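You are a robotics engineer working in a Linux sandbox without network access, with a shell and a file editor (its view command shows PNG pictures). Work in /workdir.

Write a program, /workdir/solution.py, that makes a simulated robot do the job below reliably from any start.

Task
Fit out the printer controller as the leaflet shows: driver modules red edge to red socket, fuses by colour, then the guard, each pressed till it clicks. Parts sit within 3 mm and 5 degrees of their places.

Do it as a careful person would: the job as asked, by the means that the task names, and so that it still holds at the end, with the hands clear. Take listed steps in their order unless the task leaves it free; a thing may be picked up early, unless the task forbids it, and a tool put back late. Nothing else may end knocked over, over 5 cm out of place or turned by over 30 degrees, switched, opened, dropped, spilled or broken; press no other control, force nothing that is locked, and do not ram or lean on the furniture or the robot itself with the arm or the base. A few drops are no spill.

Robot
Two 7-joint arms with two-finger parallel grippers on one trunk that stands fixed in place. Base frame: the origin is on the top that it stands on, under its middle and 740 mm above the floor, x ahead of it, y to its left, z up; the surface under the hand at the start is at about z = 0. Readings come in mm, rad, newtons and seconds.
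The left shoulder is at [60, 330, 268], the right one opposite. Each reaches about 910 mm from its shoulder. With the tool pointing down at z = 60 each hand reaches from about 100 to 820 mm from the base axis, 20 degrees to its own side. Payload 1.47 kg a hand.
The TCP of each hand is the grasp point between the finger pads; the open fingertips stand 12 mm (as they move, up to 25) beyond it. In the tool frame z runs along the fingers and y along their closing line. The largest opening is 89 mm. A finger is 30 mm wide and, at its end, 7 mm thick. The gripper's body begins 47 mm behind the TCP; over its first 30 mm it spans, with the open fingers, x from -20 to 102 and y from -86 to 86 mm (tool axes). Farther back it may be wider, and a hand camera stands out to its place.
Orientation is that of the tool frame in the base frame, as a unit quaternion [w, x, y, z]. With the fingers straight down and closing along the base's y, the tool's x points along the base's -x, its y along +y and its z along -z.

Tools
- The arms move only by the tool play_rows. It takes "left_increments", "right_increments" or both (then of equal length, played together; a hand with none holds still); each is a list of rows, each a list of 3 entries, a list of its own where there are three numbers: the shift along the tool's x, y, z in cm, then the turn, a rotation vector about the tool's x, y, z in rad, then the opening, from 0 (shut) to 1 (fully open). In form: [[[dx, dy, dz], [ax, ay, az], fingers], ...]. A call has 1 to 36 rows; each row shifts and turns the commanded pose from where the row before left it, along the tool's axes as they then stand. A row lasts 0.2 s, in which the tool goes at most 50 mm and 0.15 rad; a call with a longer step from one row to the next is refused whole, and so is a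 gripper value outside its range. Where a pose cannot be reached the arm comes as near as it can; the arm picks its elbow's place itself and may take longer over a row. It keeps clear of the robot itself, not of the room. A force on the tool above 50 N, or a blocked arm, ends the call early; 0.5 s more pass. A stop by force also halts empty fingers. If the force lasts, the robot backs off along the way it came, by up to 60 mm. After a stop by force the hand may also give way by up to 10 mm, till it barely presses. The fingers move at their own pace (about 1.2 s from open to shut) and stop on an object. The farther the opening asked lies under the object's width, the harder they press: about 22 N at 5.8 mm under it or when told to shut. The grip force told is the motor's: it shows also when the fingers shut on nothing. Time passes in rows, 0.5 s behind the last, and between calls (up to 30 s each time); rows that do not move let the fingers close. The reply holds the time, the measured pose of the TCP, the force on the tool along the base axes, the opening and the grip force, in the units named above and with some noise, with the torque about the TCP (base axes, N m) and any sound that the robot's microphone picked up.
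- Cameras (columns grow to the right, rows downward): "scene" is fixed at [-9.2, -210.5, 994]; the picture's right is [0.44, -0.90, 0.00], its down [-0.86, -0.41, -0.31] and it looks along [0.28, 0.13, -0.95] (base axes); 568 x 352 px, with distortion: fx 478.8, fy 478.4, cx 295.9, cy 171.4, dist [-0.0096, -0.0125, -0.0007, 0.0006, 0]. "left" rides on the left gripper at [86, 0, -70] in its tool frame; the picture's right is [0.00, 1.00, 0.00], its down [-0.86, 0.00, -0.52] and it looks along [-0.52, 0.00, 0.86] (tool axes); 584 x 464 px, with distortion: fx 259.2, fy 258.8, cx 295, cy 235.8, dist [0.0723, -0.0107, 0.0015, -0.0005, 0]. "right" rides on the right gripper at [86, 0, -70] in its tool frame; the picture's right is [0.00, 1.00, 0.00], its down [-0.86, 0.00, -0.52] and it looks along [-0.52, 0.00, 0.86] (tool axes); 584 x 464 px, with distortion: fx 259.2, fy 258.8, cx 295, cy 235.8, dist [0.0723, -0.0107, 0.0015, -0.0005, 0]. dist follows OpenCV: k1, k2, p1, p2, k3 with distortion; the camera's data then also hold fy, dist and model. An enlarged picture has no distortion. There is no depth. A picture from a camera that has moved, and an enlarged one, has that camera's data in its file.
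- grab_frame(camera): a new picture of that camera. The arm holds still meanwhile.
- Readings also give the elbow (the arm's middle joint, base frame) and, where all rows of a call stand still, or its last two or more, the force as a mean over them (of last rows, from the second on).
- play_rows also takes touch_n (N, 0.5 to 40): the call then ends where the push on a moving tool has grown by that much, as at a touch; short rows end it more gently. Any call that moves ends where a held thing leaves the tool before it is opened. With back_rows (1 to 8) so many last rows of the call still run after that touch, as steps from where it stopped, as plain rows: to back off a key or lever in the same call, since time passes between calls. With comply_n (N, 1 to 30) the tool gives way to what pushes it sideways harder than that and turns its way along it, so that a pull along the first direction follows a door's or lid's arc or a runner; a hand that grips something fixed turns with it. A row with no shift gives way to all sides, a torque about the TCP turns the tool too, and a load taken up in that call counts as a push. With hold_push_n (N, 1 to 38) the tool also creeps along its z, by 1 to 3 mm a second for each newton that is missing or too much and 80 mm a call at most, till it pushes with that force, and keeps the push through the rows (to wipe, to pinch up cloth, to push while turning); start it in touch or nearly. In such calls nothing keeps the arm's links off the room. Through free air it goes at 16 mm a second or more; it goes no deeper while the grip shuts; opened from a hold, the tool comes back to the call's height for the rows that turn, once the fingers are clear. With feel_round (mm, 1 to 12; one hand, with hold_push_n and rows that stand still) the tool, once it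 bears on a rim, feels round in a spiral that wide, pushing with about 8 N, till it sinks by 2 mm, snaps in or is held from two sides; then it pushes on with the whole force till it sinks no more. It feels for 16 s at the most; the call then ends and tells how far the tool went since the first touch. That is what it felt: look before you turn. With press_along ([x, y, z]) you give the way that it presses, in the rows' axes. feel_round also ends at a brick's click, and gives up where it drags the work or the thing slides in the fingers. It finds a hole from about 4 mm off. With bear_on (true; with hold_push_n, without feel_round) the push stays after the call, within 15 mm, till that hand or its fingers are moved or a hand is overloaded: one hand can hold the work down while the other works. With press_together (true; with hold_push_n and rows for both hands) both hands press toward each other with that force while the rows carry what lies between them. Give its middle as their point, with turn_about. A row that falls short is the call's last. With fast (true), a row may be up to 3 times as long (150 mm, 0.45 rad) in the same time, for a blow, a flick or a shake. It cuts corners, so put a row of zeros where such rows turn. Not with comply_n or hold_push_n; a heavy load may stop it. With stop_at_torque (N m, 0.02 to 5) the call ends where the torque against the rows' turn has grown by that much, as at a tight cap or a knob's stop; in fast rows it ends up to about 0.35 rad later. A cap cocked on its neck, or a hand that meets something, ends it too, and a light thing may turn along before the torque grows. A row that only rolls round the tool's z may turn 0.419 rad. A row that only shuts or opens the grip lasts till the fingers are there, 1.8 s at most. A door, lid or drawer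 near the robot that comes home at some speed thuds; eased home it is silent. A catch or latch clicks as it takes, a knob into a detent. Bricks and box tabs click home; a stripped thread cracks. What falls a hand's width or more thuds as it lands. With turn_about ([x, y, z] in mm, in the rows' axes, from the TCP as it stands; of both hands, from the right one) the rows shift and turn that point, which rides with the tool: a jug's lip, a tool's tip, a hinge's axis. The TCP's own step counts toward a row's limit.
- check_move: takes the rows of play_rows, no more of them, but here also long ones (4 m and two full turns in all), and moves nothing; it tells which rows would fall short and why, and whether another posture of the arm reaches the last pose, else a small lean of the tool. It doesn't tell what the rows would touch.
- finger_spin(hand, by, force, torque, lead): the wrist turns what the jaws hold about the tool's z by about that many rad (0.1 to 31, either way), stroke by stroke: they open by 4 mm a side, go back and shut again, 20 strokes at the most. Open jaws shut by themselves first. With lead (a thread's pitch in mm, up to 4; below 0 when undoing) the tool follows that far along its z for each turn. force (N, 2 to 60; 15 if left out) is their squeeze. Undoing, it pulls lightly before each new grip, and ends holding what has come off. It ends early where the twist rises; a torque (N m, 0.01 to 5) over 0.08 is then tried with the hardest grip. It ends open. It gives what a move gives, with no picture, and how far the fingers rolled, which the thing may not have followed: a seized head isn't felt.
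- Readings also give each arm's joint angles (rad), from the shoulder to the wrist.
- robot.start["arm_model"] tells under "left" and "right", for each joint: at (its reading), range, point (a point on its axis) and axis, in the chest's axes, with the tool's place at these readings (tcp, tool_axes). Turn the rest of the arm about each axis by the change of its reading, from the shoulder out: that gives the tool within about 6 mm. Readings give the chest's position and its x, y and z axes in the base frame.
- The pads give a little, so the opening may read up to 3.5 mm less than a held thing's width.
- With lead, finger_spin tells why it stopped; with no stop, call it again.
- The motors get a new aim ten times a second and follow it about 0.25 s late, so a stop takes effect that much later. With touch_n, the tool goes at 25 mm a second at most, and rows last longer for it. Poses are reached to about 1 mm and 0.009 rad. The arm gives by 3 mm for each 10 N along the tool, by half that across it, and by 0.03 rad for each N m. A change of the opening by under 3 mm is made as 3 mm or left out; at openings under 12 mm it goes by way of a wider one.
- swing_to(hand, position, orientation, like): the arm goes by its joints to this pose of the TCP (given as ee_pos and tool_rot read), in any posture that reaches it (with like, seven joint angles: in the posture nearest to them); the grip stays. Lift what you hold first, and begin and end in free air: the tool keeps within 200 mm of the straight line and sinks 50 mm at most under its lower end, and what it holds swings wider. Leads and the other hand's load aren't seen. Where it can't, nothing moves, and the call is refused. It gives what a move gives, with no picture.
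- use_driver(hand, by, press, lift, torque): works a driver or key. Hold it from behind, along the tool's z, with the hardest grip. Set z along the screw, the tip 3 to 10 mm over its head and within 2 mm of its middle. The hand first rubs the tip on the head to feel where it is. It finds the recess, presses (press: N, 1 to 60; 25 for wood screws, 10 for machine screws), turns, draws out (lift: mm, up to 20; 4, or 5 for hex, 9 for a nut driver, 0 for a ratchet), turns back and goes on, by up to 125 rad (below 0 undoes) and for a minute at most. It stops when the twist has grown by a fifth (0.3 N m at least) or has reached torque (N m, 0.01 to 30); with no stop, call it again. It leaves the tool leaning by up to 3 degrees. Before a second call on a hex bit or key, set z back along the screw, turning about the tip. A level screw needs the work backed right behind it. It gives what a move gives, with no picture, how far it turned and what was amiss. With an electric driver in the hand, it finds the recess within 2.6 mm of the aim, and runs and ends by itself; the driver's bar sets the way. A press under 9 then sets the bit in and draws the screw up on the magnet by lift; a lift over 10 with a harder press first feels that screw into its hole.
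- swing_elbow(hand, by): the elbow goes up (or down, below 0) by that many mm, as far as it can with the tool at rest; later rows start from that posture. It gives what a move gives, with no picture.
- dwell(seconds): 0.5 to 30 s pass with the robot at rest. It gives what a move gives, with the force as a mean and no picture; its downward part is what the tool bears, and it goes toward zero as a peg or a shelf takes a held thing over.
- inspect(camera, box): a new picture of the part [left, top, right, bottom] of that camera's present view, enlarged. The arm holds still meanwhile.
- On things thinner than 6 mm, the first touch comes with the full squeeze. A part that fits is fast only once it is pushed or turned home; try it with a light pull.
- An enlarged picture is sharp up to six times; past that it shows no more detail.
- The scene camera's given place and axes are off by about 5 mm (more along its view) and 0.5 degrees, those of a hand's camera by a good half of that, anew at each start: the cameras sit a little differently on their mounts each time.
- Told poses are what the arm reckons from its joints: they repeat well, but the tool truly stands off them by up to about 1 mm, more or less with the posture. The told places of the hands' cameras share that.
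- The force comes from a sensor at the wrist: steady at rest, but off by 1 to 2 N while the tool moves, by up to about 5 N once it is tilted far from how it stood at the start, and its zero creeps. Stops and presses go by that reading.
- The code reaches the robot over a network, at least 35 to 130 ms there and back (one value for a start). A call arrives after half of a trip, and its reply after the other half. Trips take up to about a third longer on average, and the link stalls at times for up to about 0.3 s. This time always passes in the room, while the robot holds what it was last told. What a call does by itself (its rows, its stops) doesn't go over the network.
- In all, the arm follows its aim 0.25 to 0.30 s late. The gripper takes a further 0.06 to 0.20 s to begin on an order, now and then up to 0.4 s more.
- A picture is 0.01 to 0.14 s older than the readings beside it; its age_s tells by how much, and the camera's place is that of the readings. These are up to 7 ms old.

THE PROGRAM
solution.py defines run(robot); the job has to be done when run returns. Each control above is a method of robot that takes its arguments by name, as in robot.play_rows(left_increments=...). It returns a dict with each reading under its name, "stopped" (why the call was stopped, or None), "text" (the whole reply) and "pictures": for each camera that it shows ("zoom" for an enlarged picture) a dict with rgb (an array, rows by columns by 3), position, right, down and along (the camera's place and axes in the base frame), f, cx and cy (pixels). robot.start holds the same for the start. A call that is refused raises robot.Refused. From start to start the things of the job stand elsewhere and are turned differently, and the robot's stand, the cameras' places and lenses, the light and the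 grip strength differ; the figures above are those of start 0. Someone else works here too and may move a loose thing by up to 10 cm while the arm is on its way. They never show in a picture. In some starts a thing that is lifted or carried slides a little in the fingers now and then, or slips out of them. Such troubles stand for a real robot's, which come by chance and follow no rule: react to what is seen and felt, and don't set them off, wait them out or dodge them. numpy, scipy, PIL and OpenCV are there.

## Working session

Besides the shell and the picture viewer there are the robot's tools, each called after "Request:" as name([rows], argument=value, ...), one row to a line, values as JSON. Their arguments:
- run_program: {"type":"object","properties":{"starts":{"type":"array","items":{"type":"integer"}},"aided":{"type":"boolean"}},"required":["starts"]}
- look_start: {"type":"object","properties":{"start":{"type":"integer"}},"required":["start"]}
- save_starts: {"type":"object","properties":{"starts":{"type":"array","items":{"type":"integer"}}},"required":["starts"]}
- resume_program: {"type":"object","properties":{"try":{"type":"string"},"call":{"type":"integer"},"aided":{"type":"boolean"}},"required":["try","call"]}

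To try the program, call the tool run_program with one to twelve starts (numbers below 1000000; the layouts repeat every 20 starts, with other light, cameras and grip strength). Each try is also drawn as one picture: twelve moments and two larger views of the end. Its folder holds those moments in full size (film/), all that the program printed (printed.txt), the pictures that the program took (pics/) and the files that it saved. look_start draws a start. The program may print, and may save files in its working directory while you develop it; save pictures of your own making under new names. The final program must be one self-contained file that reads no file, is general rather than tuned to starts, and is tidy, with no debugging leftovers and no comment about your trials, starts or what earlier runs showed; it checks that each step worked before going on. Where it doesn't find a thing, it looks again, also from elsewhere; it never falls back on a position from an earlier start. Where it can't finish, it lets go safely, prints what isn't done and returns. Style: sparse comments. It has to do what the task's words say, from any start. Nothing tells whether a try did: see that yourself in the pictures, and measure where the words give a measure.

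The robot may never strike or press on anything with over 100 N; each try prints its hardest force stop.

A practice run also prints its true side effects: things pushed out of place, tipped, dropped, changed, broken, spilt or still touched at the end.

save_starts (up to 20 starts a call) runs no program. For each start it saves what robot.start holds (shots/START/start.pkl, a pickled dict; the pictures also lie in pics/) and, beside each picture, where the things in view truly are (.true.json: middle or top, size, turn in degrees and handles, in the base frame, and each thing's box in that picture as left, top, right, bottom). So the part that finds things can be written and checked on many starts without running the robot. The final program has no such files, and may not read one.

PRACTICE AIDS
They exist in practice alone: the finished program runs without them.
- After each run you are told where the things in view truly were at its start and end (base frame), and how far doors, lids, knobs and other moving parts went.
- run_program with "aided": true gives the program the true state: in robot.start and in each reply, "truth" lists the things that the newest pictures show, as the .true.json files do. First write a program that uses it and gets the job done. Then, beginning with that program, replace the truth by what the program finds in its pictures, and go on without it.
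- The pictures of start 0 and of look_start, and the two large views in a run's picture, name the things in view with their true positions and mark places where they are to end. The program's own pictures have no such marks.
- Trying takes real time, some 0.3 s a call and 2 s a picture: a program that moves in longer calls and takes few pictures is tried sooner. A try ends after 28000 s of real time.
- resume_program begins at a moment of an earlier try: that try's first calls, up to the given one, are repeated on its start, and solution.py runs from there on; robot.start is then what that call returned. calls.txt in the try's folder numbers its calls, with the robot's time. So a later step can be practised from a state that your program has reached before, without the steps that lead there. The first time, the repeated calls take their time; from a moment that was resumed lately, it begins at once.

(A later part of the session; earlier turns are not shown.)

View /workdir/runs/036_start98/film.png

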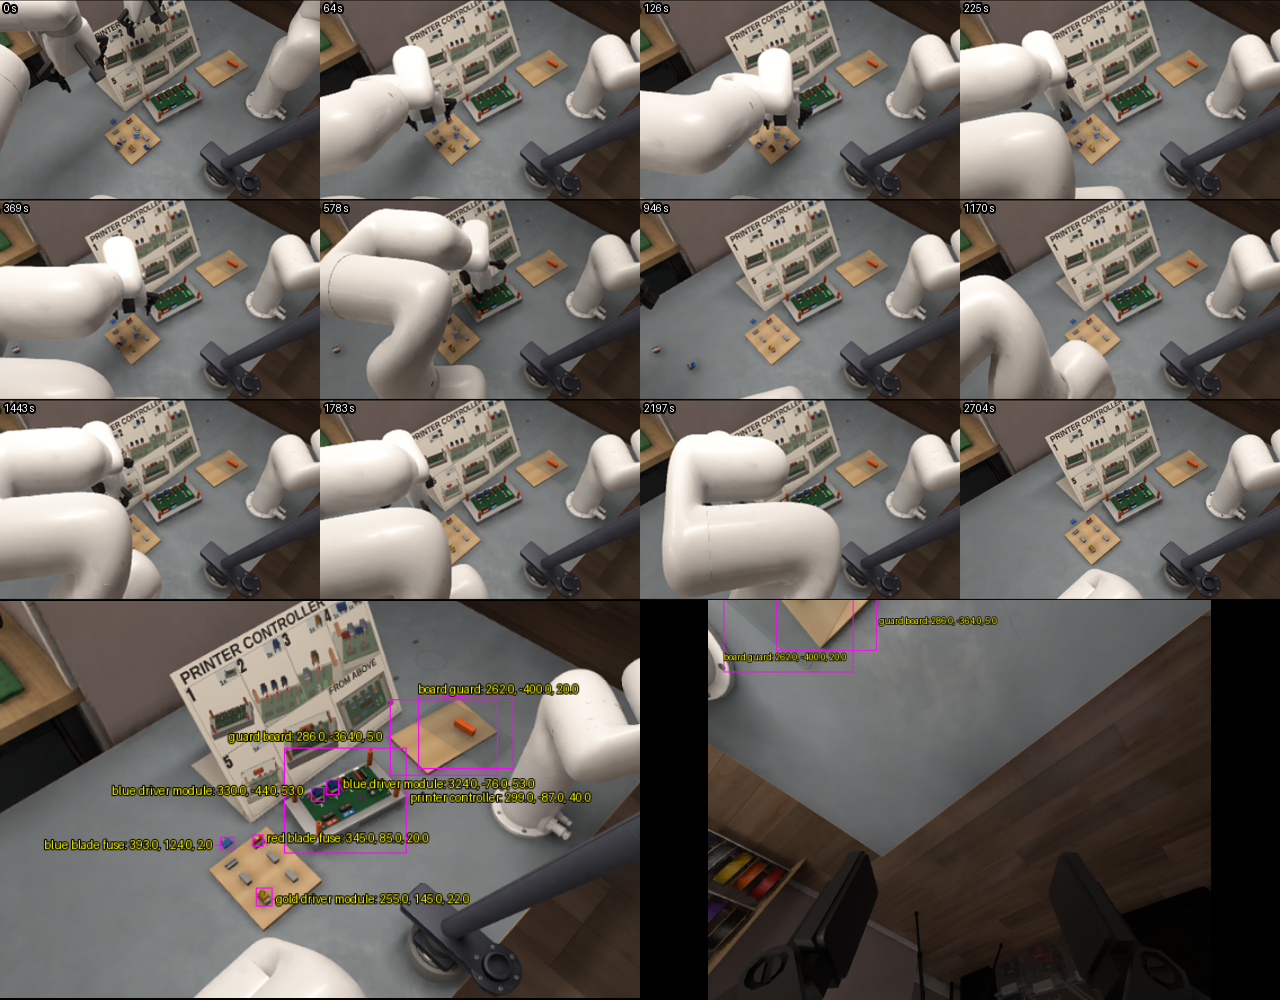

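```bash
cd /workdir; ls dev; wc -l dev/p*.py
```

```text
base.py
build.sh
ctl.pkl
ctl2.pkl
ed.py
eng0.py
lg.sh
lg2.sh
m_board.py
m_ctl.py
m_ctl2.py
m_guard.py
m_parts.py
mont.py
p1_geo.py
p2_models.py
p3_vis.py
p4_arm.py
p5_task.py
p6_job.py
parts0.pkl
pics.py
rect.py
show.py
t1.py
t_56.py
t_88.py
t_a.py
t_aside.py
t_b.py
t_b2.py
t_b3.py
t_bias.py
t_blobs.py
t_c72.py
t_cal.py
t_cal2.py
t_common.py
t_cover.py
t_dbg.py
t_dims.py
t_fitdims.py
t_fk.py
t_fling.py
t_g.py
t_gd.py
t_hand.py
t_haze.py
t_lay.py
t_loc.py
t_met.py
t_opt.py
t_opt2.py
t_opt3.py
t_parts.py
t_plan.py
t_scene.py
t_screen.py
t_seat.py
t_shove.py
t_slip.py
t_speck.py
t_stand.py
t_top.py
t_touch.py
x1.py
x10.py
x11.py
x12.py
x2.py
x3.py
x4.py
x5.py
x6.py
x7.py
x8.py
x9.py
x_common.py
x_res.py
  139 dev/p1_geo.py
  253 dev/p2_models.py
  295 dev/p3_vis.py
  236 dev/p4_arm.py
  215 dev/p5_task.py
  487 dev/p6_job.py
    7 dev/pics.py
 1632 total
```

```bash
cd /workdir/dev; cat p6_job.py
```

```text
# Where a grip leads: into the seat with the fingers upright or slanting, to standing, or to lying.
SEAT, SLANT, STAND, LAY = "seat", "slant", "stand", "lay"
STEEPEST = {SEAT: 6, SLANT: 30, STAND: 62, LAY: 62}
Plan = collections.namedtuple("Plan", "part grip aims")


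class Planner(Scene):
    """Chooses grips and places. A part that cannot go straight to its seat is stood up or laid out first."""

    doubt, failed = 0.01, ()

    def free_spot(self, without=None):
        spots, others = SPOTS[self.arm.side], [t.shape for t in self.things() if t is not without]
        room = clearance(pose(EYE, spots), np.array([[0, 0, 20, 1, 1, 20.0]]), others, 170)
        central = -0.3 * np.abs(spots - spots.mean(0) * X).sum(1)
        return spots[(room + central + rng.normal(0, 4, len(spots))).argmax()]

    def seats(self, model, seat):
        return self.big[CONTROLLER].pose @ shift(seat) @ np.array(model.turns)

    def places(self, part, seat, aim):
        """Poses in which a part may be left. One that stands on its head is also left to topple over."""
        model = part.model
        if aim in (SEAT, SLANT):
            return self.seats(model, seat)
        if aim == STAND and "fuse" in model.name:
            poses = np.array([self.big[BOARD].pose @ shift(stand) @ T for stand in STANDS for T in model.turns])
            others = [t.shape for t in self.things() if t is not part]
            return poses[clearance(raised(poses, 7), grown(model.solid, 2), others) > -1.6]
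        middle, poses = self.free_spot(part), []
        rests = np.vstack([model.rests, unit(model.rests) * rad(130)]) if part.pose[2, 2] < -0.8 else model.rests
        for R in [EYE] if aim == STAND else turn(rests):
            for heading in rad([-125, -90, -55, 55, 90, 125] if aim == STAND else [-120, -105, 90, 110]):
                T = pose(turn(Z * (self.arm.heading(middle) + heading - np.arctan2(R[1, 2], R[0, 2]))) @ R, middle)
                poses.append(raised(T, -lowest(T, model.solid)))
        return np.array(poses)

    def strain(self, tools, hand, obstacles, steepest):
        """How awkward and tight each tool pose is; inf where it will not do."""
        lean, twist = self.arm.posture(tools)
        lean, twist = np.degrees(norm(lean, axis=-1)), np.degrees(np.abs(twist))
        costs = np.where((lean < steepest) & (twist < 155), 0.2 * (lean / 60) ** 2 + 0.2 * (twist / 155) ** 4, np.inf)
        costs += 0.4 * self.arm.flips(tools) + self.arm.cramped(tools)
        for rise, least, weight in ((0, 0, 0.01), (2.5, 0.8, 0.2), (10, 0.8, 0.05), (25, 0.8, 0.05)):
            ok = np.isfinite(costs)
            gaps = self.arm.clearance(backed_off(tools[ok], rise), hand, obstacles)
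            costs[ok] += np.where(gaps > least, weight * (3 - gaps), np.inf)
        return costs

    def options(self, part, seat, aim):
        """Grips by which a loose part can be picked up and left as aimed: cost, part, grip and place."""
        model, obstacles = part.model, self.obstacles(part)
        if aim == SLANT and model is not GUARD and part.pose[2, 2] < 0.97:
            return
        places, steepest = self.places(part, seat, aim), STEEPEST[aim]
        for (index, hold), (spare, extra) in itertools.product(enumerate(model.holds), ((9, 0), (4.5, 0.3))):
            if aim in (SEAT, SLANT) and not hold.for_pressing or not len(places):
                continue
            poses, costs = grips(model, index)
            width = hold.size[hold.axis]
            hand = hand_boxes(width, width + spare)
            puts = raised(places, 1.5 * (aim == LAY))[:, None] @ inv(poses)
            ok = ((puts[..., 2, 2] < -np.cos(rad(steepest))) & (lowest(puts, hand[:4]) > 0)).any(0)
            poses, puts = poses[ok], puts[:, ok]
            picks = levelled(part.pose, hold) @ inv(poses)
            costs = costs[ok] + extra + self.strain(picks, hand, obstacles + [(part.pose, hold.keep_off)], 62)
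            sights = (backed_off(picks, 25) @ MOUNT)[:, :3, 3] - part.centre
            costs += 0.3 * (first_hit(0 * sights + part.centre, sights, obstacles) < 1)
            costs += 0.4 * sum(alike(picks, tool) for tool in self.failed)
            best = np.argsort(costs + rng.normal(0, 0.08, len(costs)))[:min(160, np.isfinite(costs).sum())]
            tools = puts[:, best].reshape(-1, 4, 4)
            total = costs[best] + self.strain(tools, hand, obstacles, steepest).reshape(len(places), -1)
            if aim == STAND and "fuse" in model.name:
                total += 0.5 * ramp(angle(tools[:, :3, :3] @ (LENS - 25 * Z), Z), 35, 70).reshape(total.shape)
            for p, g in np.argwhere(np.isfinite(total)):
                yield total[p, g], part, Grip(hold, width + spare, poses[best[g]]), places[p]

    def plan(self, parts, seat, aims, worst=np.inf):
        """The part and grip that get furthest towards the seat and that the arm can carry out."""
        arm = self.arm
        self.untwist()
        for k, aim in enumerate(aims):
            options = [option for part in parts for option in self.options(part, seat, aim)]
            options.sort(key=lambda option: option[0] + rng.normal(0, self.doubt))
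            refused = np.zeros((0, 2, 4, 4))
            for cost, part, grip, place in options:
                if cost > (worst if aim == aims[-1] else 2.4) or len(refused) > 25:
                    break
                pick, put = both = np.stack([levelled(part.pose, grip.hold), place]) @ inv(grip.pose)
                if alike(refused, both).all(1).any():
                    continue
                arm.opening = grip.opening
                there, on = self.route(arm.aim, pick), self.route(pick, put, Thing(part.model, grip.pose))
                if there and on and arm.reaches(*there, pick, *on, put):
                    return Plan(part, grip, aims[k:])
                refused = np.concatenate([refused, both[None]])
        return None

    def strokes(self, part):
        """Ways to drag a part by its top into free room with the shut fingers: cost, tool pose and shift."""
        arm, solid, obstacles, hand = self.arm, part.model.solid, self.obstacles(part), hand_boxes(0, 0)
        ways, twists = turn(np.outer(rad(np.arange(0, 360, 15)), Z)) @ X, rad(np.arange(-150, 151, 15))
        offsets = np.repeat([0 * Z, *ways[::3]], len(twists), 0)
        twists = np.resize(twists, len(offsets))
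        tools = arm.tool(part.centre + 7 * offsets + 70 * Z, twists)
        for _ in range(8):
            tools = raised(tools, -clearance(tools, hand, [part.shape], 50))
        fit = arm.clearance(raised(tools, -1.5), hand, obstacles) > 0.5
        tools, awkward = tools[fit], (0.2 * norm(offsets, axis=1) + 0.2 * (twists / 2.7) ** 4)[fit]
        for way, length in itertools.product(ways, (30, 60)):
            steps = shift(np.outer(np.linspace(3, length, 10), way))
            if not len(tools) or clearance(raised(steps @ part.pose, 1.5), solid, obstacles).min() < 0:
                continue
            end = part.centre + length * way
            ground = end - Z * first_hit(end[None], -Z[None], obstacles)
            crowded = np.mean(clearance(shift(ground + 25 * ways + 3 * Z), np.zeros((1, 6)), obstacles) < 0)
            cost = crowded + 0.3 * (1 - way @ unit(SPOTS[arm.side].mean(0) - part.centre)) + length / 600
            cost += 0.5 * (lowest(*part.shape) > ground[2] + 5)
            gaps = arm.clearance((steps[1::2, None] @ tools).reshape(-1, 4, 4), hand, obstacles).reshape(5, -1).min(0)
            for k in np.flatnonzero(gaps > 0.5):
                yield cost + awkward[k] + 0.1 * (3 - gaps[k]), tools[k], length * way


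class Job(Planner):
    """Picks, carries, sets down and presses, and checks each step."""

    def __init__(self, robot):
        super().__init__(robot)
        self.course, self.stale, self.checked, self.rest, self.worst = None, False, set(), None, None
        self.mishaps = Trouble, robot.Refused, ValueError, cv2.error

    def steer(self, goal, within=0.4):
        """Moves to a near goal. The joints stick a little, so a miss is mended by going up and down again."""
        self.go(goal, step=4, touch_n=4)
        for _ in range(5):
            miss = (goal - self.arm.pose)[:3, 3] * (1, 1, 0)
            if norm(miss) > within:
                aim = shift(0.4 * miss) @ self.arm.aim
                self.go(raised(aim, 5), aim, step=2.6)

    def sink(self, goal):
        """Moves slowly to the goal and eases off till the hand barely presses. True if a touch came first."""
        arm, self.rest = self.arm, self.arm.force
        arm.move(goal, step=1, touch_n=3.5)
        touched = bool(arm.stopped)
        for _ in range(3):
            if (arm.force - self.rest)[2] > 0.7:
                arm.move(raised(arm.aim, (arm.force - self.rest)[2] / 2.5), step=1)
        return touched

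    def drag(self, part):
        """Drags a part that cannot be gripped well out into free room. False if there is no way to."""
        arm, arm.opening, refused = self.arm, 0, np.zeros((0, 4, 4))
        for _, first, stroke in sorted(self.strokes(part), key=lambda found: found[0] + rng.normal(0, self.doubt)):
            if len(refused) > 25 or alike(refused, first).any():
                continue
            way = self.route(arm.aim, first)
            if way and arm.reaches(*way, first, shift(stroke) @ first) and self.travel(raised(first, 25)):
                self.steer(raised(first, 10), 0.6)
                if not self.sink(raised(arm.aim, (first - arm.pose)[2, 3] - 3)):
                    raise Trouble(f"the {part.model.name} is no longer where it was")
                arm.move(shift(stroke) @ arm.aim, step=3, hold_push_n=5)
                arm.aim = arm.pose
                self.go(raised(arm.aim, 25), step=5)
                self.loose.remove(part)
                self.examine(part.centre + stroke)
                return True
            refused = np.concatenate([refused, first[None]])
        return False

    def grasp(self, plan):
        arm, part, grip = self.arm, plan.part, plan.grip
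        model, hold, arm.opening = part.model, grip.hold, grip.opening
        self.failed += (levelled(part.pose, hold) @ inv(grip.pose),)
        if not self.travel(backed_off(self.failed[-1], 25)):
            raise Trouble(f"there is no way to the {model.name}")
        views = self.sights([arm.zoom(part.centre, 0.75 * model.span)], part)
        T, share = track(model, part.pose, views, LEVEL * (2, 2, 0, 0, 0, 0.05))
        if share < 0.45 or apart(T, part.pose, model.centre)[0] > 3:
            raise Trouble(f"the {model.name} is no longer where it was")
        part.pose = T
        goal, width = levelled(part.pose, hold) @ inv(grip.pose), hold.size[hold.axis]
        fingers = finger_boxes(grip.opening, grip.opening)
        to_touch = clearance(backed_off(goal, -2)[None], fingers, self.obstacles(part))[0] < -0.2
        self.steer(backed_off(goal, 10), 0.6)
        if not self.sink(backed_off(arm.aim, -apart(arm.pose, goal)[0] - 3.5 * to_touch)) and to_touch:
            self.go(backed_off(arm.aim, 1.5), step=1)
        if apart(arm.pose, goal)[0] > 4.2 or (arm.pose - goal)[2, 3] > 2.5:
            raise Trouble(f"the fingers met something on their way to the {model.name}")
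        arm.jaws(width - 10)
        if not -3 < arm.width - width < 1.5:
            raise Trouble(f"the fingers did not close squarely on the {model.name}")
        self.course, self.failed = plan, self.failed[:-1]

    def pick(self, plan):
        arm, part = self.arm, plan.part
        self.grasp(plan)
        self.loose.remove(part)
        self.held = Thing(part.model, arm.pose @ centred(inv(arm.pose) @ part.pose, plan.grip.hold, arm.middle), arm)
        self.go(backed_off(arm.aim, 25), step=5)
        self.go(raised(arm.aim, 20), step=10)
        self.check_held()

    def look_at_held(self, lower=0):
        arm, part = self.arm, self.held
        points = [(apply(part.pose, point), span) for point, span in part.model.sights]
        lens = apply(arm.pose, LENS)
        return [arm.zoom(point - Z * lower, span) for point, span in points if norm(point - lens) < 160]

    def check_held(self, views=None):
        """Measures anew how the part lies in the fingers. It can slide and turn between the pads."""
        arm, part, hold = self.arm, self.held, self.course.grip.hold
        if not arm.gripping:
            raise Trouble(f"the {part.model.name} has left the fingers")
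        x, y, z = arm.pose[:3, :3].T
        slides = np.array([[*(2 * z), 0, 0, 0], [*(0.8 * x), 0, 0, 0], [*(0.4 * y), 0, 0, 0], [0, 0, 0, *(0.08 * y)]])
        squared = arm.pose @ centred(part.local, hold, arm.middle)
        T, share = track(part.model, squared, self.sights(views or self.look_at_held(), part), slides)
        if share < 0.34:
            raise Trouble(f"the {part.model.name} does not lie in the fingers as it should")
        if share > 0.7:
            arm.middle += 0.5 * (apply(inv(arm.pose) @ T, hold.centre)[1] - arm.middle)
        moved = norm(apply(T, corners(part.model.bulk)) - apply(part.pose, corners(part.model.bulk)), axis=2).max()
        part.pose = T if moved > 0.4 else arm.pose @ centred(part.local, hold, arm.middle)

    def let_go(self):
        arm = self.arm
        arm.jaws(max(self.course.grip.opening, arm.width + 4))
        self.held = None
        self.go(backed_off(arm.aim, 25), step=5)

    def check_base(self, base, views):
        """Measures anew where the controller or the board lies."""
        free = UPRIGHT if base.model is CONTROLLER else LEVEL
        T, share = refit(base.model, base.pose, self.sights(views, base), free * (1.8, 1.8, 0.4, 0, 0, 0.008),
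                         tries=20, reaches=(3, 2, 1.3, 0.8, 0.5, 0.4), free=free, firmness=3)
        if share < 0.4:
            raise Trouble(f"the {base.model.name} is no longer where it was")
        base.pose = T

    def line_up(self, base, local):
        """Brings the held part just over its place on a big thing, judging both in the same pictures."""
        arm, part = self.arm, self.held
        for look in range(3):
            views = self.look_at_held(12 * (look == 0))
            self.check_held(views)
            self.check_base(base, views)
            over = raised(base.pose @ local, part.model.prongs + (7 if part.model is GUARD else 3))
            if norm((over - part.pose)[:2, 3]) > 0.5 or max(apart(over, part.pose)) > 1.3:
                goal = over @ inv(part.local)
                if apart(goal, arm.pose)[1] > 6:
                    raise Trouble(f"the {part.model.name} has turned in the fingers")
                self.steer(goal)
            elif look:
                break
        return base.pose @ local

    def height_over(self, place):
        return (self.held.pose - place)[2, 3]

    def leave(self):
        """Lets go of a part that has been set down, and sees how it has come to lie."""
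        near = self.held.centre
        self.let_go()
        if not self.examine(near):
            raise Trouble("the part is not where it was set down")

    def lay(self, place):
        self.check_held()
        self.steer(raised(place, 7) @ inv(self.held.local), 2)
        self.sink(raised(self.arm.aim, -self.height_over(place) - 3))
        if self.height_over(place) > 5:
            raise Trouble(f"the {self.held.model.name} met something as it was set down")
        self.leave()

    def stand_fuse(self, place):
        """Sets the fuse into a stand, probing across the slot. The first touch tells how far off it was seen."""
        arm, part, board = self.arm, self.held, self.big[BOARD]
        place, rim = self.line_up(board, inv(board.pose) @ place), part.model.prongs
        for k, offset in enumerate((0, 0, 0.7, -0.7, 1.4, -1.4, 2.1, -2.1)):
            if k:
                self.go(raised(arm.aim, 3), step=3)
                self.steer(raised(place, rim + 3) @ shift(Y * offset) @ inv(part.local), 0.3)
            self.sink(raised(arm.aim, -self.height_over(place) - 0.5))
            if self.height_over(place) < 3:
                return self.leave()
            if not k:
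                sight, error = part.centre - apply(arm.pose, LENS), rim + 0.3 - self.height_over(place)
                part.pose = shift(sight / sight[2] * np.clip(error, -1.5, 1.5)) @ part.pose
        self.course = self.course._replace(aims=[LAY])
        raise Trouble("the fuse does not go into the stand")

    def insert(self, place, seat):
        """Presses the held part into its seat and lets go. On the rim it first feels round for the holes."""
        arm, part, controller = self.arm, self.held, self.big[CONTROLLER]
        local, prongs = inv(controller.pose) @ place, part.model.prongs
        for attempt in range(3):
            place, clicks = self.line_up(controller, local), arm.clicks
            self.sink(raised(arm.aim, -self.height_over(place) - 1))
            if self.height_over(place) > prongs + 4:
                break
            arm.bear(6, self.rest)
            if self.height_over(place) > prongs - 2 - 0.7 * attempt:
                arm.bear(1, self.rest)
                arm.feel_round()
            entered = self.height_over(place) < prongs - 2 and apart(part.pose, place)[0] < prongs - 1
            if entered and arm.clicks == clicks:
                arm.bear(19, self.rest)
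            arm.bear(1, self.rest)
            if arm.clicks > clicks:
                self.fitted[seat] = Thing(part.model, place, controller)
                return self.let_go()
            self.go(raised(arm.aim, prongs + 6), step=3)
        self.course = self.course._replace(aims=[STAND, LAY])
        raise Trouble(f"the {part.model.name} does not click home")

    def deliver(self, seat):
        """Leaves the held part as far on its way as the grip allows."""
        arm, part = self.arm, self.held
        hand = hand_boxes(arm.width, self.course.grip.opening)
        for aim in self.course.aims:
            places = self.places(part, seat, aim)
            tools = places @ inv(part.local)
            costs = self.strain(raised(tools, 2.5), hand, self.obstacles(), STEEPEST[aim] + 6)
            for k in np.argsort(costs + rng.normal(0, self.doubt, len(costs)))[:np.isfinite(costs).sum()]:
                way = self.route(arm.aim, tools[k])
                if way and arm.reaches(*way, tools[k]) and self.travel(raised(tools[k], part.model.prongs + 22)):
                    if aim in (SEAT, SLANT):
                        return self.insert(places[k], seat)
                    if aim == STAND and "fuse" in part.model.name:
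                        return self.stand_fuse(places[k])
                    return self.lay(places[k])
        self.put_aside()

    def reach_over(self, point):
        """Brings the TCP to a point with the fingers straight down, at any twist that gets there."""
        if not any(self.travel(self.arm.tool(point, twist)) for twist in rad([0, 60, -60, 120, -120])):
            raise Trouble(f"the {self.arm.side} arm finds no way")

    def put_aside(self):
        """Sets down by touch a part that is held in an unknown or useless way."""
        height = self.held.model.span + 10
        self.reach_over(self.free_spot() + Z * height)
        self.sink(raised(self.arm.aim, 22 - height))
        self.held.pose = self.arm.pose @ shift(Z * 20)
        self.leave()

    def take(self, model, seat):
        """Picks up a part of the model or, where none can be gripped, makes room for that."""
        if self.stale or not any(part.model is model for part in self.loose):
            self.survey(model)
        self.stale, parts = False, [part for part in self.loose if part.model is model]
        seats = self.seats(model, seat)
        there = [part for part in parts if any(np.less(apart(part.pose, T), (5, 10)).all() for T in seats)]
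        if there or not parts:
            # In its seat a part is easily overlooked among the controller's own colours.
            self.loose = [part for part in self.loose if part not in there]
            self.fitted[seat] = Thing(model, there[0].pose if there else seats[0], self.big[CONTROLLER])
            return
        plan = self.plan(parts, seat, [SEAT, SLANT] + [STAND, LAY] * (model is not GUARD), self.worst)
        self.worst += 0.3 * (not plan)
        if not plan and model is not GUARD:
            if any(self.drag(part) for part in parts):
                return
            near = [other for other in self.loose if any(norm(other.centre - part.centre) < 45 for part in parts)]
            plan = self.plan(near, seat, [LAY])
        if not plan:
            raise Trouble(f"the {model.name} cannot be gripped where it lies")
        self.pick(plan)

    def is_home(self, seat):
        """Measures from two sides how a part sits in its seat. One that is not there counts as loose again."""
        part, controller, views = self.fitted[seat], self.big[CONTROLLER], []
        model = part.model
        for view in self.glimpses(part.centre, 1.3 * model.span, part):
            if model is not GUARD:
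                before = controller.pose
                self.check_base(controller, [view])
                for earlier in views:
                    earlier.pose = controller.pose @ inv(before) @ earlier.pose
            views.append(view)
            if len(views) < 2:
                continue
            sights = self.sights(views, part)
            T, share = track(model, part.pose, sights, np.eye(6) * (1, 1, 3, 0.04, 0.04, 0.02))
            T, score = way_round(model, fit_edges(model, T, sights, (0.6, 0.4), firmness=0.3)[0], sights)
            place = min(self.seats(model, seat), key=lambda place: apart(T, place)[1])
            (off, turned), high = apart(T, place), (T - place)[2, 3]
            if share > 0.5 and score > 0 and high < model.prongs - 1.5 and off < model.prongs and turned < 12:
                part.pose = T
                return high < 1.6 and turned < 4.2 and (off < 2.9 or model is GUARD)
            if len(views) > 3:
                break
        del self.fitted[seat]
        raise Trouble(f"the {model.name} is not in its seat")

    def secure(self, seat):
        """Makes sure that a part is home, gripping it and pressing again while it is not."""
        part = self.fitted[seat]
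        for _ in range(3):
            if self.is_home(seat):
                return
            plan = self.plan([part], seat, [SEAT, SLANT])
            if plan:
                self.grasp(plan)
                self.arm.bear(21, self.rest)
                self.arm.bear(1, self.rest)
                self.let_go()
        raise Trouble(f"the {part.model.name} does not go home")

    def back_away(self):
        """Rises clear of the table and of the other arm, with what the fingers still hold."""
        arm = self.arm
        arm.aim = arm.pose
        if not (self.held and arm.gripping):
            self.held = None
            arm.jaws(arm.width + 5)
        if arm.pose[2, 3] < 150:
            arm.move(backed_off(arm.aim, 25), step=5)
            arm.move(raised(arm.aim, 30), step=10)
        away = (arm.pose[:3, 3] - arm.shoulder * (1, -1, 1)) * (1, 1, 0)
        if norm(away) < 220:
            arm.move(shift(50 * unit(away) + 15 * Z) @ arm.aim, step=5, touch_n=4)

    def recover(self, model, seat):
        """Backs away and finds the big things anew. A part lost over its seat is first sought there."""
        if self.held and self.held.model is model and not self.arm.gripping:
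            place = self.seats(model, seat)[0]
            if apart(self.held.pose, place)[0] < 40:
                self.fitted[seat] = Thing(model, place, self.big[CONTROLLER])
        self.back_away()
        if self.held and model is GUARD:
            self.put_aside()
        if self.held or seat in self.fitted:
            next(self.overviews())
        if self.held:
            try:
                self.check_held()
            except Trouble:
                self.put_aside()

    def fit(self, model, seat):
        """Gets one part home, trying anew after each trouble. False if it has to give up."""
        troubles, unsure, self.worst, self.failed = 0, False, 1.6, ()
        self.checked.discard(seat)
        for attempt in range(40):
            self.doubt = 0.01 + 0.015 * attempt
            try:
                if unsure:
                    self.recover(model, seat)
                unsure = False
                self.use(self.right if model is GUARD else self.left)
                if self.arm.mount is MOUNT:
                    self.calibrate()
                if seat not in self.fitted and not self.held:
                    self.take(model, seat)
                if self.held:
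                    self.deliver(seat)
                if seat in self.fitted:
                    self.secure(seat)
                    self.checked.add(seat)
                    return True
            except self.mishaps as trouble:
                print("trying again:", trouble)
                unsure, self.stale, troubles = True, True, troubles + 1
                if troubles > 14:
                    break
        return False

    def finish(self):
        """Sets down whatever is still held and takes the hand out of the way."""
        for step in (self.back_away, lambda: self.held and self.put_aside(), self.park):
            try:
                step()
            except self.mishaps as trouble:
                print("while leaving:", trouble)


def run(robot):
    job = Job(robot)
    # The small parts are all checked once more before the guard covers them.
    done = all(job.fit(model, seat) for model, seat in STEPS[:-1] + STEPS)
    job.finish()
    if done:
        print("All parts and the guard are home.")
    else:
        print("Not done:", ", ".join(model.name for model, seat in STEPS if seat not in job.checked))
```

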